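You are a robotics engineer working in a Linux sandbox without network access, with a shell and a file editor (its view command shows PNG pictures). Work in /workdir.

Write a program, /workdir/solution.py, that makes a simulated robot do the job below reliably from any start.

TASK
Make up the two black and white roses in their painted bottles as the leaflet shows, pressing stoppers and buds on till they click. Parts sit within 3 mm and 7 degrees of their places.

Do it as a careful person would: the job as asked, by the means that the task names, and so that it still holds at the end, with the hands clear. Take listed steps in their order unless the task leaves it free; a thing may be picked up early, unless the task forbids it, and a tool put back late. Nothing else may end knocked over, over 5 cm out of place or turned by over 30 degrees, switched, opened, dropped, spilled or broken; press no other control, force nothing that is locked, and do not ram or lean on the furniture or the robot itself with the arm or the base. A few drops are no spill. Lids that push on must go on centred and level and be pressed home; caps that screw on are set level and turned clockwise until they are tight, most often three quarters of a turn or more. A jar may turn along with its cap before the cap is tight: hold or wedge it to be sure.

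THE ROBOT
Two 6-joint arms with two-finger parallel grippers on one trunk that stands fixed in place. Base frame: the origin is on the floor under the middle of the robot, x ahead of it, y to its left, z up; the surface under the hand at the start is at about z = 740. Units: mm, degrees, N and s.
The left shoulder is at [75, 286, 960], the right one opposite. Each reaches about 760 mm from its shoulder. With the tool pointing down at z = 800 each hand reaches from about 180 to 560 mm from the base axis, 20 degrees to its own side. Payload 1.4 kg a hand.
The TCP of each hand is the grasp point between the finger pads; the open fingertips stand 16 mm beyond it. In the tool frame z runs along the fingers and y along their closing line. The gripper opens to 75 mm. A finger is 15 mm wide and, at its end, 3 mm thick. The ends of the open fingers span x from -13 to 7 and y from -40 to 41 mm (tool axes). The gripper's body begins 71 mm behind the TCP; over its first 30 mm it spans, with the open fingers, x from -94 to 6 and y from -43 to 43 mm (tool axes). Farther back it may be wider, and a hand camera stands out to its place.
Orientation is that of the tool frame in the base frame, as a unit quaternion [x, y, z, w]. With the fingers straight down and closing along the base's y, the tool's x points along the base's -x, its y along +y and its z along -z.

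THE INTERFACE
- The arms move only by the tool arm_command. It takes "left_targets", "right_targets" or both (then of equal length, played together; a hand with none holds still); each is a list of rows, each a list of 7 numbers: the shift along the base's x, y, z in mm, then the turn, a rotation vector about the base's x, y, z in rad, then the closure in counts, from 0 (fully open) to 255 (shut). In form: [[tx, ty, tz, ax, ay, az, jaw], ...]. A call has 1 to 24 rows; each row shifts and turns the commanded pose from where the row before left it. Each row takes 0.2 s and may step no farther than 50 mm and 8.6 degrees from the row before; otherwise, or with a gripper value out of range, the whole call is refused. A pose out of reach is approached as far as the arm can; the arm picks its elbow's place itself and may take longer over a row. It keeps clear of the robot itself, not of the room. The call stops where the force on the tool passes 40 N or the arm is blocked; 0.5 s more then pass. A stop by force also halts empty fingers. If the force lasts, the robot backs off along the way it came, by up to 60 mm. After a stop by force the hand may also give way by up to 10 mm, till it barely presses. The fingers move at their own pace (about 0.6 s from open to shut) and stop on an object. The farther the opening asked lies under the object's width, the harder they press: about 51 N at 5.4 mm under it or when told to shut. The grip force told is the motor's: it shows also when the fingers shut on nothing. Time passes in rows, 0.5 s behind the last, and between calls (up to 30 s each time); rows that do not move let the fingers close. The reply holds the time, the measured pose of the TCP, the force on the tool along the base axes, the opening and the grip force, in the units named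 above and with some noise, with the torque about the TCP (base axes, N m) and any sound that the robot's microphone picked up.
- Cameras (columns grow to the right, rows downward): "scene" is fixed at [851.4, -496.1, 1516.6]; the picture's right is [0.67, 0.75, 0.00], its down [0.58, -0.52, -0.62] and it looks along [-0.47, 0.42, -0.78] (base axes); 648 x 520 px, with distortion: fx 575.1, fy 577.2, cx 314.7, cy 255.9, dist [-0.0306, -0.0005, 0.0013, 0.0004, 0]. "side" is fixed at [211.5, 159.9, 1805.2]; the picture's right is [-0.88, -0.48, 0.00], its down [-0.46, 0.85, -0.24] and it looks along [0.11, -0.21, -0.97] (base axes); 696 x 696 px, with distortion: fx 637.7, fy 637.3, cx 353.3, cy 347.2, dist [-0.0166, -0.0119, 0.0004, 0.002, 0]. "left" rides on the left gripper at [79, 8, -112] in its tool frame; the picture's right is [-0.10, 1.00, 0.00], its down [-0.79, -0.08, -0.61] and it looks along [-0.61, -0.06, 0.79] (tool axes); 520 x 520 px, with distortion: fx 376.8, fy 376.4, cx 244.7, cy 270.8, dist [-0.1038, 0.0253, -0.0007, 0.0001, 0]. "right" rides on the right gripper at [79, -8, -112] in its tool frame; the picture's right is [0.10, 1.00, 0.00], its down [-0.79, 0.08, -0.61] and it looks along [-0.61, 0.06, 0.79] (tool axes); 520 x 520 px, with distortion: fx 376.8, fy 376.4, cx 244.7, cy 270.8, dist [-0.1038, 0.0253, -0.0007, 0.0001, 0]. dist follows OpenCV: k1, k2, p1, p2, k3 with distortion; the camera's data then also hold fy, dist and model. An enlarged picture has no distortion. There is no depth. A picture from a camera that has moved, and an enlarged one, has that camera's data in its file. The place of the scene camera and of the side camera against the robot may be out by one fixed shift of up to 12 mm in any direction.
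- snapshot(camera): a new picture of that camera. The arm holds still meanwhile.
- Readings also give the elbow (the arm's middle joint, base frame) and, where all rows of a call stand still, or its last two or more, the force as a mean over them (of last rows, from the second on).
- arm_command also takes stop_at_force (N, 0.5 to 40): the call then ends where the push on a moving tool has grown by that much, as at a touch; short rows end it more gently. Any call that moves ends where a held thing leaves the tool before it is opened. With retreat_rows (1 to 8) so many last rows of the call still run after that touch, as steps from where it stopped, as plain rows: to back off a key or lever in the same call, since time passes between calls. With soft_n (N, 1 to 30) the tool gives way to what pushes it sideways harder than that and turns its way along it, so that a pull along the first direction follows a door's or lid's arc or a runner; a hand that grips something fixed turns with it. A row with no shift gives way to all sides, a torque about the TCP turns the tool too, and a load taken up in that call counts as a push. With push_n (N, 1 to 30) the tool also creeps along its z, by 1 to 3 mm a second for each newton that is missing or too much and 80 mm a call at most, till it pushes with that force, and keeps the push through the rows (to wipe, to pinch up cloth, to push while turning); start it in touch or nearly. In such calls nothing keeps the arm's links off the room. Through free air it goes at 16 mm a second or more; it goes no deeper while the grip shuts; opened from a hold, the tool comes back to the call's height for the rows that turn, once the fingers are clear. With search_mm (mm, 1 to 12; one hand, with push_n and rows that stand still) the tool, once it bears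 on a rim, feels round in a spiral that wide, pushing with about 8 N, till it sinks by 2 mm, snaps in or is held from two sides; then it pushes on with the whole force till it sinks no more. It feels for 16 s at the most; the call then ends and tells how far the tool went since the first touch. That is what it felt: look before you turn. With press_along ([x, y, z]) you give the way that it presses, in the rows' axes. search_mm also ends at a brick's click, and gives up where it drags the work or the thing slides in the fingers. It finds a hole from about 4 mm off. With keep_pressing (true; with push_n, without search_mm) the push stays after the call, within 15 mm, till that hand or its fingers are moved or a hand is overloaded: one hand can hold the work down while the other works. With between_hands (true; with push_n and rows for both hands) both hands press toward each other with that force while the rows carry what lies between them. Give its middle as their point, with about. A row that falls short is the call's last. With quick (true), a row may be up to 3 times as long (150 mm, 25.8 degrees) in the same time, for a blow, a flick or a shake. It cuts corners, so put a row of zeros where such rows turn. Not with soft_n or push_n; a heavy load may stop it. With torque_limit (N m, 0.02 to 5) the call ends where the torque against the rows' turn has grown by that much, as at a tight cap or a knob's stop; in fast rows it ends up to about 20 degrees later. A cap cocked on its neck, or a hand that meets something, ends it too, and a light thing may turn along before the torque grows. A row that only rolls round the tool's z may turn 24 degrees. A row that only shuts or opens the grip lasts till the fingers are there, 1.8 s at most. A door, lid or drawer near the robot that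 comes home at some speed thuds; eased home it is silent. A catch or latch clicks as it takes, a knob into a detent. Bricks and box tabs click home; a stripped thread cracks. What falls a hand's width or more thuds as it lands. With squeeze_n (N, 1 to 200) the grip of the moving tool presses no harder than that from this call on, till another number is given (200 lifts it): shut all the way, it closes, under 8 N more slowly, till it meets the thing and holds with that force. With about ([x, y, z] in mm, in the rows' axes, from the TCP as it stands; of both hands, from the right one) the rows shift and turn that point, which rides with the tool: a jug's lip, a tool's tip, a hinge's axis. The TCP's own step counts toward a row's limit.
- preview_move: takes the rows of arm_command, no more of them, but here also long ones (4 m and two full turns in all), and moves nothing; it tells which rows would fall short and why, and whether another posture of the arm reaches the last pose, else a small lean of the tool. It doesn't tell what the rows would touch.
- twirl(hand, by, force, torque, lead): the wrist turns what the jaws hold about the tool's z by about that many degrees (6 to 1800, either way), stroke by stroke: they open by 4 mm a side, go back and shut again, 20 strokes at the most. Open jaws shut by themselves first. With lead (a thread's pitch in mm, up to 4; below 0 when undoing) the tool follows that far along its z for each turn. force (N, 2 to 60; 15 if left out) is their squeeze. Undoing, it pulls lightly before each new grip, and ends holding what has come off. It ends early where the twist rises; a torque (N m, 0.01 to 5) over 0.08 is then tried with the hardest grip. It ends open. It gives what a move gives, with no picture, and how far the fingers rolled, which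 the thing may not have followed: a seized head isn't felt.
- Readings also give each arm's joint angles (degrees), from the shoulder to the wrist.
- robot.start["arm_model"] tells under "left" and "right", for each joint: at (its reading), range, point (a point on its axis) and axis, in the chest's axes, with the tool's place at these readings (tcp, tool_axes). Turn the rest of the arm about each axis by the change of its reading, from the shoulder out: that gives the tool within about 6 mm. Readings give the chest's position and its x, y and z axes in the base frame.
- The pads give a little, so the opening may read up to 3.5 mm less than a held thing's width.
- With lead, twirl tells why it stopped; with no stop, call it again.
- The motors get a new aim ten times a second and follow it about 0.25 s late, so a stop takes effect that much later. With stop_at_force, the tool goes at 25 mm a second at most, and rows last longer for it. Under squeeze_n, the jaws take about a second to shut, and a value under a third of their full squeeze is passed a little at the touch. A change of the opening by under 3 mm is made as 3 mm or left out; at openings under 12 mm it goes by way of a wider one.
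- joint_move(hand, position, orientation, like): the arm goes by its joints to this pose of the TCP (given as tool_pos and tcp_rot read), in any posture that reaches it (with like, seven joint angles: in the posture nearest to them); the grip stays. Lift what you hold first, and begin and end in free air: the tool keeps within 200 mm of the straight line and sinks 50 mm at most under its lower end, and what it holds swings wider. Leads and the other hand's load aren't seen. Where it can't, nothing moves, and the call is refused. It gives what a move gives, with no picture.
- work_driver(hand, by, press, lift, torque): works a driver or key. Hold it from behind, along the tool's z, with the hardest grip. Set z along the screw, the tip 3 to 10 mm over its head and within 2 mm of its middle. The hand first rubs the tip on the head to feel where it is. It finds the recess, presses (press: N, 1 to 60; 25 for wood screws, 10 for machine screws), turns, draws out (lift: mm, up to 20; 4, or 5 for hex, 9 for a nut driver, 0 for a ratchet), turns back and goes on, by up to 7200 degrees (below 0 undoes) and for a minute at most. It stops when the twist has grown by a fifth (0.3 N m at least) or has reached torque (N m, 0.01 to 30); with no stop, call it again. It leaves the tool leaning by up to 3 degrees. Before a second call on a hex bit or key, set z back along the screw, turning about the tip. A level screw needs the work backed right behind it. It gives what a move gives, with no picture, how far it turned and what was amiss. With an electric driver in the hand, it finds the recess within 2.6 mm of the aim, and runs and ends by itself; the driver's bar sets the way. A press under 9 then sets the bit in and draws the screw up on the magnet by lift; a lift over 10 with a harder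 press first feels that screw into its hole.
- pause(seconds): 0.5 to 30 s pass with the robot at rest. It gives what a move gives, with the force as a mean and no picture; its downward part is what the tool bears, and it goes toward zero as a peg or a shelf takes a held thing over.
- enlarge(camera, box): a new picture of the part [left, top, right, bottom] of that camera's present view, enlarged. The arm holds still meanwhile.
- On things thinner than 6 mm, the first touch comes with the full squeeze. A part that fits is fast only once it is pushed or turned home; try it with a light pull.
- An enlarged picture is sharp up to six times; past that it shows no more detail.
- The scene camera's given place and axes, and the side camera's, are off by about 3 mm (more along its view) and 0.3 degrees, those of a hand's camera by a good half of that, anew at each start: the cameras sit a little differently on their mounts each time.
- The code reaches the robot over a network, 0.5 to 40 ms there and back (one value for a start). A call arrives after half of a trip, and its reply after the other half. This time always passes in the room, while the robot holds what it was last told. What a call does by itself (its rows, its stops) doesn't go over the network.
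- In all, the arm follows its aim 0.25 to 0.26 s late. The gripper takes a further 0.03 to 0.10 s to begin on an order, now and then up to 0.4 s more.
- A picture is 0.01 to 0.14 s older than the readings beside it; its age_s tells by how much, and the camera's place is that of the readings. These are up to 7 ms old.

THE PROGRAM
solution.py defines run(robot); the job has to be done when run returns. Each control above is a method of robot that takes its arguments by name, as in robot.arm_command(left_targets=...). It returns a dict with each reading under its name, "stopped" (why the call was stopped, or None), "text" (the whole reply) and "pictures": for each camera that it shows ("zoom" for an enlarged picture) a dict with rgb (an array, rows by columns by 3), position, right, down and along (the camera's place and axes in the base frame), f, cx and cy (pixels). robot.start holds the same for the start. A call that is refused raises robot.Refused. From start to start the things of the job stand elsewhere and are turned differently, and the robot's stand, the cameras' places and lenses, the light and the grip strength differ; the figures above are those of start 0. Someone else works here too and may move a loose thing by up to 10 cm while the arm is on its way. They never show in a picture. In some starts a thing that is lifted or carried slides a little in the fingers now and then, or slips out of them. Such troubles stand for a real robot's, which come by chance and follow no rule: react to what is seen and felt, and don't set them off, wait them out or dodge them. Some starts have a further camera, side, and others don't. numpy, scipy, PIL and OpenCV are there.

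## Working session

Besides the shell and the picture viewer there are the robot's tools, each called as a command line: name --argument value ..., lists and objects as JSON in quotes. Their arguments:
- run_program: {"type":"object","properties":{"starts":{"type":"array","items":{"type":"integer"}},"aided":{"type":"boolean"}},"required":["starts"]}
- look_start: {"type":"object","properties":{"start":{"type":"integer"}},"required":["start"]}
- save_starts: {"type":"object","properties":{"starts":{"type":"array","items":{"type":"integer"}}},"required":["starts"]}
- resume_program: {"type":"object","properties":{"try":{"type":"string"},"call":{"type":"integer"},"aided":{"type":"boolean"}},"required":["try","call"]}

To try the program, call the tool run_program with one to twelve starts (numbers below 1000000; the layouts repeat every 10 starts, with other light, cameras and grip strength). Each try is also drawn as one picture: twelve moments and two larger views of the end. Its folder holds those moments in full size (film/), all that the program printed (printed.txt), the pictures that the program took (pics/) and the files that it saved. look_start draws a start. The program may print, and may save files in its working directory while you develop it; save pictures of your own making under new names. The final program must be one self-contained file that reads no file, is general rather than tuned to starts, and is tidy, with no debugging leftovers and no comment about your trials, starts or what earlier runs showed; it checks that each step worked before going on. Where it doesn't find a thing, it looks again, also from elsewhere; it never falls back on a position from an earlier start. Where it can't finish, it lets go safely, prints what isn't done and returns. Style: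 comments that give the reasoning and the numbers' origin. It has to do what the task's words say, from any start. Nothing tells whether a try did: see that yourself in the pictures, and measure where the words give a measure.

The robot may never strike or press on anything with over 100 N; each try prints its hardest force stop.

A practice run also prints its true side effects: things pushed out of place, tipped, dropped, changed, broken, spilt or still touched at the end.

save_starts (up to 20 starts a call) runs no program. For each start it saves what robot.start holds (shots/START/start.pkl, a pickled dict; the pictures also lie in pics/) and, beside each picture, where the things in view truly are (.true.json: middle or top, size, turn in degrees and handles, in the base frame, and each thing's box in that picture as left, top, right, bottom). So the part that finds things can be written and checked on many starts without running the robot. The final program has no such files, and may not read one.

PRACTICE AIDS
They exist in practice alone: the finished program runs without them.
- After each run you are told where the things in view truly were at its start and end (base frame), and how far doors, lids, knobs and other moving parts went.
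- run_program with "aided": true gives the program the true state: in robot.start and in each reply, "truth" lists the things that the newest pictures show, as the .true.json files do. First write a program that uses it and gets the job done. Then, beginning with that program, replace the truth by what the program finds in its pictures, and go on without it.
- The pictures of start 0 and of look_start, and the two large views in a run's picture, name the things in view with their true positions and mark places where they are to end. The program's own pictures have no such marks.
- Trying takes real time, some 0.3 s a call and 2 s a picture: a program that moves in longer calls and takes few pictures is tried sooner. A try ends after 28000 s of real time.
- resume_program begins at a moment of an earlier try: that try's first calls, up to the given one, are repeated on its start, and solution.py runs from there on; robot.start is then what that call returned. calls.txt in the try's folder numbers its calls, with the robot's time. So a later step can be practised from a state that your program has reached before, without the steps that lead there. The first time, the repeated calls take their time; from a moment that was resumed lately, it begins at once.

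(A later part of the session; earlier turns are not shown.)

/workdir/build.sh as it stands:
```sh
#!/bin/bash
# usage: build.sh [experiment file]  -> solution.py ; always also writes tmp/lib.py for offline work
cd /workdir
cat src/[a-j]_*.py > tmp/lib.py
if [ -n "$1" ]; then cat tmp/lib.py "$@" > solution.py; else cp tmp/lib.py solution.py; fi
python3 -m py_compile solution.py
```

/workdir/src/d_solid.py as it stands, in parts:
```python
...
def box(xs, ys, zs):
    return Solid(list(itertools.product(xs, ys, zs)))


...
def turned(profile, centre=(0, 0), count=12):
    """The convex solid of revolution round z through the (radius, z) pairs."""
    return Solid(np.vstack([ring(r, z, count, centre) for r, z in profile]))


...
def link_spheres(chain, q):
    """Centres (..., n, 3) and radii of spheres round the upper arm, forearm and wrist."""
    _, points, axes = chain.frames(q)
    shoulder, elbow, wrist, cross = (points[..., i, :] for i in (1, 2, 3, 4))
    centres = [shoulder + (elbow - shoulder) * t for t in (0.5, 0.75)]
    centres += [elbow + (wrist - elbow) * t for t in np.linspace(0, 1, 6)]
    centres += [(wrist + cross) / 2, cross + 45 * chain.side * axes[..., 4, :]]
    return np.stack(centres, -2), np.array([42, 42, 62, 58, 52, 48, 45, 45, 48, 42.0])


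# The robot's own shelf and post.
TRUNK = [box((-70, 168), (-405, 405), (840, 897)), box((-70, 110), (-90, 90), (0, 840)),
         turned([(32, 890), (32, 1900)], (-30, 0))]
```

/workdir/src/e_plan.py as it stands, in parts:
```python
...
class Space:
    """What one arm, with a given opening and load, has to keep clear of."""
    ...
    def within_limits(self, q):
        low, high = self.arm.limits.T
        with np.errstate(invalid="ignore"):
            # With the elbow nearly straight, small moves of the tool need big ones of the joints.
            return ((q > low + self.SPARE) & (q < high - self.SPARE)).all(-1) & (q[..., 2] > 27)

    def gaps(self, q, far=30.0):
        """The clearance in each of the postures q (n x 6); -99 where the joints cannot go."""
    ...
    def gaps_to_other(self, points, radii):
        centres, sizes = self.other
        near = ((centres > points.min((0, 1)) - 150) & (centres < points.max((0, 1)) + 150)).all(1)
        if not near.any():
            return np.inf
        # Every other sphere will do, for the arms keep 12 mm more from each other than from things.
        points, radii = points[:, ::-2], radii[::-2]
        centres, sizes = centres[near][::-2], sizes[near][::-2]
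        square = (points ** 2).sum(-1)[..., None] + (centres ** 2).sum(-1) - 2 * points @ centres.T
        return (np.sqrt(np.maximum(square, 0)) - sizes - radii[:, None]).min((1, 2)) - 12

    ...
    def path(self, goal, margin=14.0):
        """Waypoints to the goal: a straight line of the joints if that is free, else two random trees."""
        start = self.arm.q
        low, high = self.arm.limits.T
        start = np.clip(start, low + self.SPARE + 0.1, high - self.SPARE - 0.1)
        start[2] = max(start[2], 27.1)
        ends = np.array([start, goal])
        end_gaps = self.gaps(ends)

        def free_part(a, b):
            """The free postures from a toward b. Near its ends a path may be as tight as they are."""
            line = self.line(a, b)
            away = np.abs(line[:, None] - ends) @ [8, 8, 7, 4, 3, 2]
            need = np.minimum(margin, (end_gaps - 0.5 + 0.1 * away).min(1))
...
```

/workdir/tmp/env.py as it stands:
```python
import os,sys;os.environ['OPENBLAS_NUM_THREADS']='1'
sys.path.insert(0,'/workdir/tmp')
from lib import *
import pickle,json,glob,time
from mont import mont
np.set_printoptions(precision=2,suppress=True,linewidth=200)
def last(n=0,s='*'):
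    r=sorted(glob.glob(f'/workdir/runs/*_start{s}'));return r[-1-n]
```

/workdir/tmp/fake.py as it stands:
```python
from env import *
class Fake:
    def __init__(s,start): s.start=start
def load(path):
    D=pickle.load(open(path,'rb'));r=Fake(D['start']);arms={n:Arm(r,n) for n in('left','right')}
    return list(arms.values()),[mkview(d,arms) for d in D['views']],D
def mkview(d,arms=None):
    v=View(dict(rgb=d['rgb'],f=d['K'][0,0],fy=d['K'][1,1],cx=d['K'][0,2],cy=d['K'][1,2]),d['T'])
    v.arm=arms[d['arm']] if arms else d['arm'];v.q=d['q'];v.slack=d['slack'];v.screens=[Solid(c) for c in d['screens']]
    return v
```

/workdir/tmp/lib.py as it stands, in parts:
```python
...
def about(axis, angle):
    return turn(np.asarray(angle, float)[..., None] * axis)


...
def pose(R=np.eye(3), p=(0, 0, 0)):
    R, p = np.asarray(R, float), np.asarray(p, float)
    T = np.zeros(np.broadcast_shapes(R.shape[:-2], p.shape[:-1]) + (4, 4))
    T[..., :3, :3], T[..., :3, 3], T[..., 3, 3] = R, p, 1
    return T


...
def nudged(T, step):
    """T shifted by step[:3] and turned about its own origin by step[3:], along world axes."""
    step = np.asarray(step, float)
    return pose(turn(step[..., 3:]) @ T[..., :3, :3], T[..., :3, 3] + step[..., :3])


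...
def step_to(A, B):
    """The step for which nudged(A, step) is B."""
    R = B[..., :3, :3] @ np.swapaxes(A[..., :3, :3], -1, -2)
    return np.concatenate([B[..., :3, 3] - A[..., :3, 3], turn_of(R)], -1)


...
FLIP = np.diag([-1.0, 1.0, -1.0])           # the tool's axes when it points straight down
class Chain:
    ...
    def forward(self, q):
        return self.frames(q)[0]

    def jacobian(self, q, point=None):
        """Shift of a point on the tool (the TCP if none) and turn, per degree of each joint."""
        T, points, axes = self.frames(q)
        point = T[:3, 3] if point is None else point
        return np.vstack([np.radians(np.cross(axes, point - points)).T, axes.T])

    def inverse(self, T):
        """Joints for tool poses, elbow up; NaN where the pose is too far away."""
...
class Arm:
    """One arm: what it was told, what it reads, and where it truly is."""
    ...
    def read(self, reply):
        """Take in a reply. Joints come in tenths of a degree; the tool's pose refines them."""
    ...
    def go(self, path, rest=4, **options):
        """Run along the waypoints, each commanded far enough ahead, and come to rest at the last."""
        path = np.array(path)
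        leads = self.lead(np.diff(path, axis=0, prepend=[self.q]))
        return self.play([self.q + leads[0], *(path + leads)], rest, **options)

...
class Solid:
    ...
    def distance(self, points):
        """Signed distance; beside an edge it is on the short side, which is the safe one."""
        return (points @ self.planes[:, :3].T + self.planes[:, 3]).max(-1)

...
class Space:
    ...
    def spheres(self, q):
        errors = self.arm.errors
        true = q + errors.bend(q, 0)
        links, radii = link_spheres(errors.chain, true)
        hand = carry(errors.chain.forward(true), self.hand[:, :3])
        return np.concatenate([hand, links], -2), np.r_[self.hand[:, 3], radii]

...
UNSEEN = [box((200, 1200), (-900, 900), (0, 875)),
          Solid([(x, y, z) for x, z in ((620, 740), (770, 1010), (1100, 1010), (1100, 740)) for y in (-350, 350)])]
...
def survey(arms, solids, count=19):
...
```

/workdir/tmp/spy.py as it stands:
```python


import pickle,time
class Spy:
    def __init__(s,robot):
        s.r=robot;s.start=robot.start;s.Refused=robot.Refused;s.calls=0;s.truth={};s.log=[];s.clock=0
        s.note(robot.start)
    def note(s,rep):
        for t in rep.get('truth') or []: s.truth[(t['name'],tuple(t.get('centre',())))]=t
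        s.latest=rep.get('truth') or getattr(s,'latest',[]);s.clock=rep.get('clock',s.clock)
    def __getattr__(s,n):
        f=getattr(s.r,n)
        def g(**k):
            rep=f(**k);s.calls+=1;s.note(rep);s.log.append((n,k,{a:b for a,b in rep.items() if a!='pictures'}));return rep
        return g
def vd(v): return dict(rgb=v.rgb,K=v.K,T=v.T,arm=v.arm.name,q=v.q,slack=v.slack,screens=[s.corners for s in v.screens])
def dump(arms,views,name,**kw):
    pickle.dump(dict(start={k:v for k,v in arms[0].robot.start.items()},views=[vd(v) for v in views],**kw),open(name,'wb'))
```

```bash
cd /workdir/tmp && cat > t.py <<'E'
from fake import *
for s in (21,22,23):
    D=pickle.load(open(f'/workdir/runs/015_start{s}/survey.pkl','rb'))
    r=Fake(D['start']);a=Arm(r,'left');told=a.ideal.forward(a.q);t0=0;print(s)
    for i,(n,k,r) in enumerate(D['log']):
        if n=='arm_command' and 'left_targets' in k and i<(34 if s>21 else 0):
            for w in k['left_targets']: told=nudged(told,np.r_[w[:3],np.degrees(w[3:6])])
            a.read(r);q=a.ideal.inverse(told)
            print(i,len(k['left_targets']),round(r['clock']-t0-.2*len(k['left_targets']),1),q.round(),(q-a.q).round(1),step_to(a.ideal.forward(a.q),told).round(1),[k[10:24] for k in r if 'reach' in k])
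        t0=r.get('clock',t0)
E
python3 t.py
```

```text
21
22
1 8 0.8 [-31. -23. 136.  53.  78. -41.] [-0.5 -0.6  0.9 -0.9 -0.6 -0.6] [-0.1  0.  -2.2 -0.1 -0.8 -0.2] []
3 15 0.6 [ 20.  17.  95.  48.  76. -48.] [-0.1  0.6 -0.5 -0.8 -0.4 -0.7] [ 5.2 -2.4 -0.8 -0.4 -0.7 -0.7] []
5 14 0.6 [ 38.  -8. 122.  67. 127.   2.] [ 0.6 -1.   0.5  1.2  0.8  1.1] [-4.8  2.7  3.   0.7 -0.5  0.2] []
7 13 0.6 [ 65.  31.  69.  80. 106.  49.] [ 0.5  1.3 -1.1  0.7 -0.5  0.9] [-4.  -4.  -3.5  0.4  0.7  0.3] []
9 19 0.6 [ 19.  16. 100.  54.  70.  96.] [-0.3 -1.1  0.2 -0.6 -0.7  0.6] [ 2.7 -0.4  7.6 -1.2 -1.   0.7] []
11 15 0.6 [ 39. -19. 132.  79. 121.  76.] [ 1.  -0.6  1.1  0.7  0.8 -0. ] [-5.3  4.3 -1.2  1.3  0.4 -1.2] []
13 22 0.5 [ 10. -47. 157.  31.  66.  74.] [-0.8 -0.2  0.8 -0.9 -1.  -0.8] [-0.1  0.5 -1.6 -0.4 -0.5 -0.5] []
15 11 0.6 [ 33.  -0. 130.   3.  87. 113.] [ 0.2  0.4 -1.  -0.6  0.2  0.4] [ 4.8 -3.9  6.5 -0.8 -0.9  0.2] []
17 17 0.7 [ 13.   7. 113.  57.  61.  23.] [-0.2  0.6 -1.2  0.9 -0.7 -0.2] [ 2.3 -1.1  3.4 -0.6  0.4  0. ] []
19 21 0.5 [ 25.  38.  73.  84. 128. -55.] [ 0.5  1.3 -1.   0.8  1.  -0.7] [ 2.7 -2.3 -1.3  1.4  1.  -1.2] []
21 13 0.6 [  30.   17.   98.   35.  110. -104.] [ 0.1 -1.5  1.4 -1.4 -0.7 -0.5] [-1.9 -2.3  5.2 -1.  -1.  -0.9] []
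23 14 0.6 [ -14.   -9.  127.   40.   84. -103.] [-0.6 -1.   0.5  0.9 -0.6  0.4] [-6.1  0.5  0.6 -0.8  0.2  0.8] []
25 18 0.6 [  57.   38.   62.   82.  110. -113.] [ 0.2  1.3 -1.   0.7  0.7 -0.3] [ 1.3 -1.  -4.1  1.4  0.  -0.5] []
27 11 0.6 [  30.   59.   30.   83.   86. -106.] [ 0.2  0.7 -0.7  9.9 -0.4  0.7] [-35.4  17.4 -15.1   4.6   9.    0.4] []
29 17 0.6 [-17.  47.  37.  80.  66. -73.] [ 0.5 -2.1  1.6  2.5 -0.6  1. ] [-13.9 -10.5   7.5  -1.5   2.    0.2] []
31 24 0.6 [  76.    7.  112.   78.  123. -114.] [ 0.3 -0.9  0.2 -0.4  0.9 -0.5] [ 0.6 -1.9  4.2 -0.6 -0.9 -1. ] []
32 2 0.5 [  76.    7.  112.   78.  123. -114.] [ 0.3 -0.8  0.2 -0.4  0.8 -0.5] [ 0.4 -1.7  3.9 -0.5 -0.8 -1. ] []
23
1 11 0.7 [-49.  24.  93.  79.  70. -16.] [-0.3  0.9 -0.9  0.5 -0.9  0.5] [ 2.8  0.4  0.3 -1.  -0.1  1. ] []
3 13 0.6 [-15.  34.  77.  57.  60.  41.] [-0.1  1.  -0.6 -0.9 -1.1  0.4] [ 5.8 -0.9 -1.8 -1.  -0.7  0.2] []
5 17 0.5 [35. 34. 74. 81. 78.  7.] [-0.1  1.  -0.8  0.4  0.4 -0.6] [ 2.2  0.8 -3.2  0.5  0.2 -0.6] []
7 12 0.6 [ 48.  10.  87.  84. 104.  63.] [ 0.5 -0.8  0.7  0.6  0.9  0.6] [-3.7  3.8  1.3  0.8 -0.4  0. ] []
9 15 0.5 [ 19.  18. 100.  54.  71.  96.] [-0.2  1.   0.5 -0.5 -0.8  0.7] [-0.6 -0.6 -7.4 -0.4  1.5  0.7] []
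11 11 0.5 [ 55.  20.  92.  57. 110. 107.] [-0.   1.2 -1.4  0.8  1.   0.3] [ 4.  -0.6 -1.7  1.  -0.4  0.5] []
13 11 0.6 [ 26. -23. 130.  54.  74.  49.] [-0.5 -0.6  0.7 -0.6 -0.9 -0.4] [-0.6 -0.1 -0.1 -0.9 -0.2 -0.1] []
15 19 0.6 [-31. -45. 151.  56.  62.  99.] [-0.4 -0.2  1.   0.5 -1.1  0.5] [-3.4 -3.7 -3.8 -1.8  0.7  0.4] []
17 13 0.5 [-60.   7. 122.  66.  49. 104.] [-0.2  0.4 -0.5  0.5 -1.   0.7] [ 2.   2.   2.6 -1.2 -0.3  1.1] []
19 15 0.6 [ -8.  48.  48.  74.  79. 100.] [-0.1  1.1 -0.8  0.3  0.7 -0.5] [ 0.9  3.1 -6.8  0.7  0.6 -0.2] []
21 20 -0.2 [-19. -45. 139.  68.  62. -12.] [-0.7 -5.2  5.4 -1.1 -1.6 -6.4] [-12.   -2.6 -16.4   1.4  -3.6  -5.3] ['out of reach, ']
23 16 0.6 [ 20.  17.  95.  48.  77. -48.] [ 1.1 -2.   6.1 -5.3 -0.1 -5. ] [ -4.5  -3.9 -13.7   0.7  -2.7  -5.7] []
25 12 0.5 [-16.  28.  81.  54.  73. -87.] [-0.3 -2.4  7.8 -4.3 -1.5 -6.4] [ -9.9  -4.4 -18.    0.6  -0.6  -6. ] []
27 10 0.6 [ -13.   -9.  127.   39.   85. -104.] [-0.4 -3.3  6.4 -3.5 -0.2 -6.6] [-12.3  -1.7 -13.    2.6  -0.3  -5.7] []
29 12 0.5 [ 25.  38.  73.  84. 128. -53.] [ 1.1 -2.   7.1 -3.4  0.  -3.3] [-11.   -1.  -14.    1.    3.6  -3.6] []
31 16 -2.3 [  31.   60.   28.   83.   86. -107.] [  7.4  19.9 -36.6  -4.2 -41.7 -56.9] [  83.9 -220.1  -59.7  -36.1   16.9  -61.4] ['out of reach, ']
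33 24 -4.1 [  57.   36.   62.   81.  108. -112.] [ 33.4  -3.8  -3.1  -6.4 -19.3 -62.7] [ -74.8 -293.7   -2.1   -5.9   29.5  -86. ] ['out of reach, ']
```

```bash
cd /workdir/tmp && cat > t.py <<'E'
from fake import *
R=[]
for s in range(20,30):
    D=pickle.load(open(f'/workdir/runs/015_start{s}/survey.pkl','rb'))
    for side in('left','right'):
      r=Fake(D['start']);a=Arm(r,side);told=a.ideal.forward(a.q);ok=True
      for i,(n,k,r) in enumerate(D['log']):
        if n=='arm_command' and side+'_targets' in k:
            for w in k[side+'_targets']: told=nudged(told,np.r_[w[:3],np.degrees(w[3:6])])
            a.read(r);q=a.ideal.inverse(told)
            msg=[v for k,v in r.items() if 'reach' in k]
            if msg and ok: print(s,i,side,msg,q.round(),a.q.round());ok=False
            J=a.ideal.jacobian(a.q);J[:3]=np.degrees(J[:3])/1000
            tau=J.T@np.r_[r.get(side+'_mean force',r[side+'_contact_force']),r[side+'_torque']]
            if ok:
                R.append(np.r_[q-a.q,tau,a.q])
                if abs(q-a.q).max()>2.2 and side+'_mean force' in r: print('  ',s,i,side,q.round(),(q-a.q).round(1),tau,r[side+'_elbow'])
R=np.array(R);G=R[abs(R[:,:6]).max(1)<2]
for j in range(6):
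    p=np.polyfit(G[:,j],G[:,6+j],1);print(j,p,np.std(np.polyval(p,G[:,j])-G[:,6+j]),G[:,6+j].std())
E
python3 t.py
```

```text
20 21 left ["row 15 (row 15: the arm would meet the robot's body; short by 2.0 mm and 4.0 degrees)"] [-18. -42. 137.  69.  64. -12.] [-21. -42. 141.  66.  63.  11.]
20 54 right ['row 11 (row 11: the arm would meet the other arm; short by 11.0 mm and 7.0 degrees)'] [ 65.  13.  97.  83. 115.  96.] [ 67.  10. 101.  79. 113.  89.]
   21 13 left [  57.   36.   64.   81.  109. -113.] [ 0.2 -2.2  1.9 -0.6  0.8 -0.5] [ 0.91 -0.69 -2.01 -1.71  0.04 -0.28] [160.1, 147.1, 1168.0]
   21 15 left [-17.  50.  34.  79.  66. -73.] [-0.1  2.  -3.   0.9 -0.9  0.5] [0.26 1.2  1.97 1.9  0.07 0.29] [267.1, 362.0, 1136.1]
   21 31 left [17. 59. 30. 73. 83. 94.] [ 0.3  2.4 -3.1  0.9  0.9 -0.5] [ 0.6   1.51  2.43  2.43 -0.08 -0.39] [289.9, 230.9, 1105.8]
   21 78 right [ 15.  54.  37.  72.  73. -77.] [ 0.3  2.1 -3.   2.1 -0.7  0.4] [0.01 1.68 2.6  2.36 0.09 0.38] [278.9, -242.1, 1124.0]
   22 27 left [  30.   59.   30.   83.   86. -106.] [ 0.2  0.7 -0.7  9.9 -0.4  0.7] [-0.63  1.81  2.38  2.03  0.07  0.48] [271.1, 177.1, 1098.9]
   22 29 left [-17.  47.  37.  80.  66. -73.] [ 0.5 -2.1  1.6  2.5 -0.6  1. ] [-0.33 -0.44 -1.38 -1.75  0.17 -0.45] [270.1, 364.8, 1131.9]
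   22 35 left [-21.  57.  33.  85.  73.  36.] [-0.  -1.   1.1 10.9 -0.9  0.7] [ 0.94  1.98  2.05  1.26  0.18 -0.56] [287.0, 388.1, 1100.9]
   22 37 left [17. 55. 34. 71. 83. 96.] [-0.2 -0.1 -2.5  0.8  0.5  0.6] [-0.72 -1.18 -2.33 -2.42  0.07  0.39] [287.1, 230.0, 1109.0]
   22 57 right [ 4. 56. 32. 85. 83. 60.] [ 0.3  1.  -1.1  7.3 -0.6 -0.5] [ 0.55  1.78  2.38  1.98  0.2  -0.43] [295.1, -284.2, 1112.1]
22 65 right ["row 11 (row 11: the arm would meet the robot's body; short by 5.0 mm and 4.0 degrees)"] [ 11. -61. 146.  60.  81.  48.] [ 12. -59. 145.  61.  84.  53.]
23 21 left ["row 16 (row 16: the arm would meet the robot's body; short by 19.0 mm and 5.0 degrees)"] [-19. -45. 139.  68.  62. -12.] [-19. -39. 133.  69.  64.  -6.]
24 19 left ["row 11 (row 11: the arm would meet the robot's body; short by 15.0 mm and 4.0 degrees)"] [-20. -45. 139.  68.  62. -12.] [-14. -38. 133.  68.  67.  -7.]
   25 15 left [ -8.  48.  48.  75.  78. 100.] [-0.3  2.  -3.   1.7 -0.6 -0.9] [ 0.5   1.18  2.11  1.78  0.12 -0.31] [267.2, 329.0, 1143.9]
25 21 left ["row 15 (row 15: the arm would meet the robot's body; short by 2.0 mm and 4.0 degrees)"] [-19. -42. 137.  69.  63. -13.] [-22. -42. 141.  66.  63.  11.]
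   25 79 right [ 19.  49.  41.  80. 101. -99.] [-0.4  2.2 -2.7  0.3 -0.4 -0.7] [-0.54  1.24  2.26  2.08 -0.08  0.45] [260.2, -230.1, 1141.8]
   26 13 left [16. 58. 31. 71. 82. 95.] [-0.1 -0.9  3.8 -2.5 -0.7  0.2] [ 0.44  0.73  1.49  1.77 -0.01 -0.36] [296.9, 230.1, 1095.1]
26 19 left ["row 21 (row 21: the arm would meet the robot's body; short by 4.0 mm and 4.0 degrees)"] [-19. -44. 139.  69.  63. -13.] [-26. -36. 136.  68.  61.   7.]
   26 53 right [ 11.  53.  30.  83. 113.  73.] [ 0.   2.5 -3.1  1.5  0.7  0.8] [-0.44  1.03  1.74  1.81  0.01 -0.35] [277.9, -255.9, 1128.9]
   26 57 right [ 4. 35. 83. 69. 45. 79.] [ 0.4 -2.3  1.6 -1.2 -1.2  1.1] [-1.49  0.07 -1.36 -1.02  0.09  0.31] [239.9, -289.0, 1170.1]
26 72 right ["row 17 (row 17: the arm would meet the robot's body; short by 4.0 mm and 7.0 degrees)"] [-46. -36. 137.  62.  61. -49.] [-53. -25. 134.  66.  57.  -1.]
27 19 left ["row 21 (row 21: the arm would meet the robot's body; short by 4.0 mm and 5.0 degrees)"] [-19. -45. 139.  69.  63. -13.] [-26. -36. 136.  68.  60.   6.]
   27 64 right [ 5. 56. 32. 85. 84. 60.] [ 0.4  2.6 -4.   2.2  0.6 -0.8] [ 0.36  1.41  2.4   2.33  0.1  -0.33] [289.9, -283.1, 1118.0]
27 70 right ["row 19 (row 19: the arm would meet the robot's body; short by 6.0 mm and 6.0 degrees)"] [ 12. -61. 146.  60.  82.  47.] [  7. -57. 145.  62.  79.  50.]
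28 19 left ["row 21 (row 21: the arm would meet the robot's body; short by 3.0 mm and 3.0 degrees)"] [-19. -44. 139.  69.  63. -12.] [-25. -36. 135.  68.  61.   6.]
28 66 right ["row 19 (row 19: the arm would meet the robot's body; short by 6.0 mm and 6.0 degrees)"] [ 12. -61. 147.  60.  82.  48.] [  7. -58. 145.  62.  79.  51.]
29 21 left ["row 15 (row 15: the arm would meet the robot's body; short by 2.0 mm and 3.0 degrees)"] [-19. -42. 137.  69.  63. -13.] [-21. -43. 141.  66.  63.  12.]
29 53 right ['row 3 (row 3: the arm would meet the other arm; short by 5.0 mm and 3.0 degrees)'] [ 26.  27.  70.  72.  74. -53.] [ 65.  13.  99.  56. 109. -99.]
0 [-0.14 -0.04] 0.534375580438666 0.5371372032050346
1 [0.41 0.17] 0.4501706625325196 0.5944770161984922
2 [-1.33  0.12] 0.8846067944836158 1.5170394563776877
3 [0.38 0.25] 1.0396439215669038 1.0799759762167145
4 [-0.02 -0.01] 0.15897146463264825 0.1598810982821036
5 [-0.04  0.01] 0.19223851009749157 0.19460592720847752
```

```bash
cd /workdir && python3 - <<'E'
p='src/e_plan.py';s=open(p).read()
s=s.replace("(q[..., 2] > 27)","(q[..., 2] > 40)").replace("max(start[2], 27.1)","max(start[2], 40.1)")
open(p,'w').write(s)
p='src/d_solid.py';s=open(p).read()
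s=s.replace('''turned([(32, 890), (32, 1900)], (-30, 0))]''','''turned([(32, 890), (32, 1900)], (-30, 0))]
SHOULDERS = [turned([(65, 890), (65, 1010)], (65, y)) for y in (300, -300)]''')
open(p,'w').write(s)
E
cat > tmp/e8.py <<'E'
def run(robot):
    arms=[Arm(robot,'left'),Arm(robot,'right')];rng=np.random.default_rng(int(abs(robot.start['left_tool_pos'][0]*10)));out=[]
    def rand(a,lo,hi,n=3000):
        R=about(Z,rng.uniform(-180,180,n))@about(Y,rng.uniform(-70,40,n))@about(X,rng.normal(0,15,n))@FLIP
        q=a.ideal.inverse(pose(R,rng.uniform(lo,hi,(n,3))*[1,a.side,1]));return q[Space(a,[]).within_limits(q)]
    for k in range(8):
        a,o=arms if k%2 else arms[::-1]
        for m,n,lo,hi in((a,o,[300,250,930],[450,400,1050]),(o,a,[330,-40,920],[500,150,1050])):
            sp=Space(m,UNSEEN,n);Q=rand(m,lo,hi);Q=Q[(sp.gaps(Q,60)>40)&(Q[:,1]>-25)]
            r=m.go(sp.path(Q[0],35),0)
            if any('reach' in k for k in r): print('short',r['text']);pickle.dump(out,open('pv.pkl','wb'));return
        for mode in (0,1):
            sp=Space(a,[] if mode==0 else SHOULDERS[a.side>0:][:1],o if mode==0 else None)
            if mode==0: sp.solids=[];Q=rand(a,[300,-150,880],[550,150,1050])
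            else: Q=rand(a,[150,0,760],[300,450,1000])
            Q=Q[sp.gaps(Q)<-10];cnt=0
            for q in Q[:60]:
                L=np.linspace(a.told,q,120);g=sp.gaps(L,100)
                i0=np.argmax(g<60);i1=np.argmax(g<-10)
                if i0<3: continue
                W=np.vstack([np.linspace(L[0],L[i0],5)[:-1],np.linspace(L[i0],L[i1],21)])
                P=a.ideal.forward(W);st=step_to(P[:-1],P[1:])
                rows=[[*map(float,s[:3]),*map(float,np.radians(s[3:])),0] for s in st]
                r=robot.preview_move(**{a.name+'_targets':rows});out.append((mode,a.name,W[1:],o.q,r['text']));cnt+=1
                if cnt>=15:break
    pickle.dump(out,open('pv.pkl','wb'))
E
./build.sh tmp/spy.py tmp/e8.py
```

```text
(no output)
```

run_program --starts '[20,21,22]' --aided true

```text
start 20: the program ran to its end; ended at 67 s after 258 calls; force stops 0; side effects: none; picture: runs/016_start20/film.png
truly, at the start (base frame, mm): bud bottle middle [638.0, 108.0, 792.0], turned 115.0 degrees; leaf sprig middle [563.0, 183.0, 763.0], turned -6.0 degrees; stem sleeve middle [609.0, -130.0, 754.0], turned -140.0 degrees; calyx middle [414.0, 149.0, 754.0], turned 61.0 degrees; large petal cup middle [412.0, -339.0, 762.0], turned 69.0 degrees; medium petal cup middle [303.0, 102.0, 762.0], turned 9.0 degrees; small petal cup middle [625.0, -328.0, 752.0], turned -91.0 degrees; bud bottle middle [633.0, -259.0, 787.0], turned 148.0 degrees; leaf sprig middle [292.0, -281.0, 763.0], turned -4.0 degrees; stem sleeve middle [269.0, 237.0, 754.0], turned 75.0 degrees; calyx middle [293.0, -129.0, 754.0], turned 60.0 degrees; large petal cup middle [379.0, 333.0, 762.0], turned 114.0 degrees; medium petal cup middle [486.0, -175.0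, 762.0], turned -146.0 degrees; small petal cup middle [272.0, 49.0, 752.0], turned -76.0 degrees; name plate middle [545.0, -5.0, 772.0], turned -90.0 degrees; stopper stem middle [525.0, 235.0, 809.0], turned -90.0 degrees
truly, at the end (base frame, mm): bud bottle middle [638.0, 108.0, 792.0], turned 115.0 degrees; leaf sprig middle [563.0, 183.0, 763.0], turned -6.0 degrees; stem sleeve middle [609.0, -130.0, 754.0], turned -140.0 degrees; calyx middle [414.0, 149.0, 754.0], turned 61.0 degrees; large petal cup middle [412.0, -339.0, 762.0], turned 69.0 degrees; medium petal cup middle [303.0, 102.0, 762.0], turned 9.0 degrees; small petal cup middle [625.0, -328.0, 752.0], turned -91.0 degrees; bud bottle middle [633.0, -259.0, 787.0], turned 148.0 degrees; leaf sprig middle [292.0, -281.0, 763.0], turned -4.0 degrees; stem sleeve middle [269.0, 237.0, 754.0], turned 75.0 degrees; calyx middle [293.0, -129.0, 754.0], turned 60.0 degrees; large petal cup middle [379.0, 333.0, 762.0], turned 114.0 degrees; medium petal cup middle [486.0, -175.0, 762.0], turned -146.0 degrees; small petal cup middle [272.0, 49.0, 752.0], turned -76.0 degrees; name plate middle [545.0, -5.0, 772.0], turned -90.0 degrees; stopper stem middle [525.0, 235.0, 809.0], turned -90.0 degrees

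start 21: the program ran to its end; ended at 62 s after 257 calls; force stops 0; side effects: none; picture: runs/016_start21/film.png
truly, at the start (base frame, mm): bud bottle middle [545.0, 95.0, 806.0], turned -104.0 degrees; leaf sprig middle [663.0, 256.0, 754.0], turned -12.0 degrees; stem sleeve middle [354.0, -97.0, 763.0], turned -175.0 degrees; calyx middle [491.0, 155.0, 754.0], turned 70.0 degrees; large petal cup middle [458.0, -286.0, 762.0], turned -72.0 degrees; medium petal cup middle [272.0, 288.0, 755.0], turned 156.0 degrees; small petal cup middle [571.0, -407.0, 752.0], turned -86.0 degrees; bud bottle middle [541.0, -67.0, 796.0], turned 180.0 degrees; leaf sprig middle [643.0, -368.0, 754.0], turned -28.0 degrees; stem sleeve middle [309.0, 114.0, 763.0], turned -137.0 degrees; calyx middle [520.0, -401.0, 745.0], turned -115.0 degrees; large petal cup middle [395.0, 330.0, 762.0], turned 93.0 degrees; medium petal cup middle [459.0, -175.0, 762.0], turned 100.0 degrees; small petal cup middle [409.0, 143.0, 761.0], turned 65.0 degrees; name plate middle [545.0, -5.0, 772.0], turned -90.0 degrees; stopper stem middle [525.0, 235.0, 809.0], turned -90.0 degrees
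truly, at the end (base frame, mm): bud bottle middle [545.0, 95.0, 806.0], turned -104.0 degrees; leaf sprig middle [663.0, 256.0, 754.0], turned -12.0 degrees; stem sleeve middle [354.0, -97.0, 763.0], turned -175.0 degrees; calyx middle [491.0, 155.0, 754.0], turned 70.0 degrees; large petal cup middle [458.0, -286.0, 762.0], turned -72.0 degrees; medium petal cup middle [272.0, 288.0, 755.0], turned 156.0 degrees; small petal cup middle [571.0, -407.0, 752.0], turned -86.0 degrees; bud bottle middle [541.0, -67.0, 796.0], turned 180.0 degrees; leaf sprig middle [643.0, -368.0, 754.0], turned -28.0 degrees; stem sleeve middle [309.0, 114.0, 763.0], turned -137.0 degrees; calyx middle [520.0, -401.0, 745.0], turned -115.0 degrees; large petal cup middle [395.0, 330.0, 762.0], turned 93.0 degrees; medium petal cup middle [459.0, -175.0, 762.0], turned 100.0 degrees; small petal cup middle [409.0, 143.0, 761.0], turned 65.0 degrees; name plate middle [545.0, -5.0, 772.0], turned -90.0 degrees; stopper stem middle [525.0, 235.0, 809.0], turned -90.0 degrees

start 22: the program ran to its end; ended at 72 s after 230 calls; force stops 0; side effects: none; picture: runs/016_start22/film.png
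truly, at the start (base frame, mm): bud bottle middle [664.0, 203.0, 763.0], turned -93.0 degrees; leaf sprig middle [521.0, 70.0, 763.0], turned 146.0 degrees; stem sleeve middle [479.0, -289.0, 763.0], turned 70.0 degrees; calyx middle [347.0, 195.0, 754.0], turned -78.0 degrees; large petal cup middle [514.0, -167.0, 762.0], turned 78.0 degrees; medium petal cup middle [488.0, 152.0, 762.0], turned 84.0 degrees; small petal cup middle [321.0, -157.0, 761.0], turned 120.0 degrees; bud bottle middle [639.0, -85.0, 778.0], turned 108.0 degrees; leaf sprig middle [334.0, -358.0, 763.0], turned -8.0 degrees; stem sleeve middle [315.0, 248.0, 763.0], turned -96.0 degrees; calyx middle [368.0, -285.0, 754.0], turned -17.0 degrees; large petal cup middle [289.0, 326.0, 762.0], turned -92.0 degrees; medium petal cup middle [638.0, -381.0, 753.0], turned 30.0 degrees; small petal cup middle [273.0, 91.0, 753.0], turned -99.0 degrees; name plate middle [545.0, -5.0, 772.0], turned -90.0 degrees; stopper stem middle [525.0, 235.0, 809.0], turned -90.0 degrees
truly, at the end (base frame, mm): bud bottle middle [664.0, 203.0, 763.0], turned -93.0 degrees; leaf sprig middle [521.0, 70.0, 763.0], turned 146.0 degrees; stem sleeve middle [479.0, -289.0, 763.0], turned 70.0 degrees; calyx middle [347.0, 195.0, 754.0], turned -78.0 degrees; large petal cup middle [514.0, -167.0, 762.0], turned 78.0 degrees; medium petal cup middle [488.0, 152.0, 762.0], turned 84.0 degrees; small petal cup middle [321.0, -157.0, 761.0], turned 120.0 degrees; bud bottle middle [639.0, -85.0, 778.0], turned 108.0 degrees; leaf sprig middle [334.0, -358.0, 763.0], turned -8.0 degrees; stem sleeve middle [315.0, 248.0, 763.0], turned -96.0 degrees; calyx middle [368.0, -285.0, 754.0], turned -17.0 degrees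; large petal cup middle [289.0, 326.0, 762.0], turned -92.0 degrees; medium petal cup middle [638.0, -381.0, 753.0], turned 30.0 degrees; small petal cup middle [273.0, 91.0, 753.0], turned -99.0 degrees; name plate middle [545.0, -5.0, 772.0], turned -90.0 degrees; stopper stem middle [525.0, 235.0, 809.0], turned -90.0 degrees
```

```bash
cd /workdir/tmp && python3 -c "
from fake import *
O=pickle.load(open(last(0,'20')+'/pv.pkl','rb'));print(len(O))
for o in O[:3]+O[16:19]: print(o[0],o[-1][:700]);print()
"
```

```text
240
0 every row is in reach

0 every row is in reach

0 every row is in reach

1 right hand would fall short: row 19, 20, 21, 22, 23, 24 (row 19: the arm would meet the robot's body; short by 3.0 mm and 1.0 degrees; no clear posture reaches the last pose from here)

1 right hand would fall short: row 19, 20, 21, 22, 23, 24 (row 19: the arm would meet the robot's body; short by 5.0 mm and 1.0 degrees; no clear posture reaches the last pose from here; it does with the tool turned by [-10.0, 11.0, -4.0] degrees about the base axes)

1 right hand would fall short: row 20, 21, 22, 23, 24 (row 20: the arm would meet the robot's body; short by 7.0 mm and 6.0 degrees; no clear posture reaches the last pose from here; it does with the tool turned by [4.0, 29.0, 7.0] degrees about the base axes)
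```

```bash
cd /workdir/tmp && cat > t.py <<'E'
from fake import *
import re
arms,_,_=load('/workdir/runs/015_start21/survey.pkl');A={a.name:a for a in arms}
res={0:[],1:[]}
for s in ('20','21','22'):
  for mode,n,W,oq,text in pickle.load(open(last(0,s)+'/pv.pkl','rb')):
    a=A[n];o=A['left' if n=='right' else 'right'];o.q=oq
    m=re.search(r'\(row (\d+): ([^;]*);',text)
    sp=Space(a,[] if mode==0 else SHOULDERS,o if mode==0 else None)
    if mode==0: sp.solids=[]
    g=sp.gaps(W,150)
    if m:
        i=int(m[1])-1;P,r=sp.spheres(W[i:i+1]);d=[so.distance(P[0])-r for so in sp.solids]
        who=np.unravel_index(np.argmin(d),np.shape(d)) if mode else ()
        res[mode].append((g[i].round(),g[max(i-1,0)].round(),m[2][-12:],[int(w) for w in who],W[i].round().tolist()))
    else: res[mode].append((-50,0,'',[],[]))
for m in res:
    g=np.array([r[0] for r in res[m]]);print(m,len(g),np.percentile(g,[10,30,50,70,90,97,100]))
    for r in sorted(res[m],key=lambda r:-r[0])[:14]: print('  ',*r)
print(len(sp.hand))
# the survey's refusals
a=A['left']
for q in ([-21,-42,141,66,63,11],[-19,-39,133,69,64,-6],[-26,-36,136,68,61,7],[12,-59,145,61,84,53],[-53,-25,134,66,57,-1]):
    q=np.array([q],float);print(Space(a,[]).gaps(q,99),Space(a,SHOULDERS).gaps(q,99))
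E
python3 t.py
```

```text
0 346 [-50. -50. -50. -11.   6.  16.  53.]
   53.0 57.0 he other arm [] [43.0, 41.0, 71.0, 48.0, 115.0, 42.0]
   27.0 30.0 he other arm [] [43.0, 36.0, 75.0, 62.0, 119.0, 52.0]
   25.0 29.0 he other arm [] [32.0, 37.0, 70.0, 60.0, 85.0, 44.0]
   25.0 28.0 he other arm [] [43.0, 37.0, 72.0, 66.0, 104.0, -68.0]
   22.0 26.0 he other arm [] [38.0, 34.0, 65.0, 76.0, 98.0, -85.0]
   22.0 26.0 he other arm [] [24.0, -6.0, 114.0, 38.0, 85.0, 4.0]
   19.0 23.0 he other arm [] [49.0, 36.0, 78.0, 32.0, 144.0, 44.0]
   18.0 20.0 he other arm [] [55.0, 29.0, 91.0, 43.0, 114.0, -65.0]
   18.0 22.0 he other arm [] [39.0, 27.0, 80.0, 49.0, 104.0, -1.0]
   18.0 20.0 he other arm [] [42.0, 48.0, 56.0, 77.0, 96.0, -63.0]
   16.0 19.0 he other arm [] [44.0, 33.0, 71.0, 62.0, 103.0, 16.0]
   16.0 19.0 he other arm [] [24.0, -6.0, 110.0, 35.0, 88.0, 24.0]
   16.0 19.0 he other arm [] [42.0, 40.0, 65.0, 62.0, 111.0, 23.0]
   14.0 17.0 he other arm [] [29.0, -10.0, 113.0, 35.0, 106.0, 35.0]
1 345 [-50.   -50.   -50.   -11.     2.6   37.68  39.  ]
   39.0 39.0 he other arm [3, 118] [42.0, 1.0, 117.0, 44.0, 82.0, -12.0]
   39.0 39.0 he other arm [4, 118] [31.0, 5.0, 109.0, 61.0, 89.0, 25.0]
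   39.0 39.0 he other arm [3, 118] [6.0, -5.0, 121.0, 52.0, 90.0, 76.0]
   39.0 39.0 he other arm [3, 118] [27.0, 2.0, 122.0, 53.0, 105.0, 65.0]
   39.0 39.0 he other arm [3, 118] [26.0, -3.0, 119.0, 55.0, 109.0, 99.0]
   39.0 39.0 he other arm [3, 118] [22.0, -5.0, 123.0, 39.0, 103.0, 81.0]
   39.0 39.0 he other arm [3, 118] [5.0, -4.0, 113.0, 56.0, 92.0, 85.0]
   39.0 39.0 he other arm [3, 118] [19.0, 3.0, 126.0, 41.0, 105.0, 97.0]
   38.0 39.0 he other arm [3, 118] [3.0, -9.0, 121.0, 54.0, 95.0, 85.0]
   38.0 39.0 he other arm [3, 118] [7.0, -9.0, 120.0, 55.0, 95.0, 94.0]
   38.0 39.0 he other arm [3, 118] [26.0, 9.0, 113.0, 64.0, 114.0, 109.0]
   37.0 38.0 he other arm [3, 118] [40.0, 10.0, 121.0, 42.0, 135.0, -7.0]
   37.0 38.0 he other arm [3, 118] [27.0, 11.0, 118.0, 38.0, 99.0, 68.0]
   37.0 37.0 he other arm [3, 118] [20.0, 10.0, 120.0, 48.0, 108.0, 61.0]
118
[27.] [4.]
[54.] [11.]
[40.] [15.]
[33.] [-7.]
[29.] [10.]
```

```bash
cd /workdir && python3 - <<'E'
p='src/d_solid.py';s=open(p).read()
i=s.index("# The robot's own shelf and post.")
s=s[:i]+'''# The robot's own shelf, post and shoulders, with the room that its controller demands round them.
TRUNK = [box((-70, 178), (-410, 410), (830, 905)), box((-70, 115), (-95, 95), (0, 840)),
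         turned([(42, 890), (42, 1900)], (-30, 0)), *(turned([(85, 890), (85, 1020)], (65, y)) for y in (300, -300))]
'''
s=s.replace('''    centres = [shoulder + (elbow - shoulder) * t for t in (0.5, 0.75)]
''','''    centres = [shoulder + (elbow - shoulder) * 0.8]
''').replace("[42, 42, 62,","[42, 62,")
open(p,'w').write(s)
p='src/e_plan.py';s=open(p).read()
s=s.replace("# Every other sphere will do, for the arms keep 12 mm more from each other than from things.","# The controller demands some 30 mm more between the arms than these spheres need, so every\n        # other sphere will do.")
s=s.replace(".min((1, 2)) - 12",".min((1, 2)) - 35")
open(p,'w').write(s)
E
./build.sh; cd tmp; sed -i 's/\[\] if mode==0 else SHOULDERS/[]/; s/Space(a,SHOULDERS).gaps(q,99)/0/; s/    if m:$/    if m and mode and "other" in m[2]: continue\n    if m:/; s/\[:14\]/[:4]/' t.py; python3 t.py
```

```text
0 346 [-50.   -50.   -50.   -38.   -19.5   -9.35   4.  ]
   4.0 7.0 he other arm [] [43.0, 36.0, 75.0, 62.0, 119.0, 52.0]
   2.0 7.0 he other arm [] [32.0, 37.0, 70.0, 60.0, 85.0, 44.0]
   2.0 5.0 he other arm [] [43.0, 37.0, 72.0, 66.0, 104.0, -68.0]
   -1.0 3.0 he other arm [] [38.0, 34.0, 65.0, 76.0, 98.0, -85.0]
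1 312 [-50.  -50.  -50.  -34.6 -14.  -10.   -1. ]
   -1.0 0.0 robot's body [0, 56] [30.0, 26.0, 126.0, 53.0, 67.0, -58.0]
   -1.0 4.0 robot's body [3, 117] [-10.0, -43.0, 136.0, 66.0, 96.0, -2.0]
   -3.0 -5.0 robot's body [0, 117] [20.0, 25.0, 145.0, 19.0, 56.0, 64.0]
   -5.0 -2.0 robot's body [0, 96] [15.0, 27.0, 142.0, 35.0, 115.0, -34.0]
118
[-7.] 0
[5.] 0
[8.] 0
[-19.] 0
[0.] 0
```

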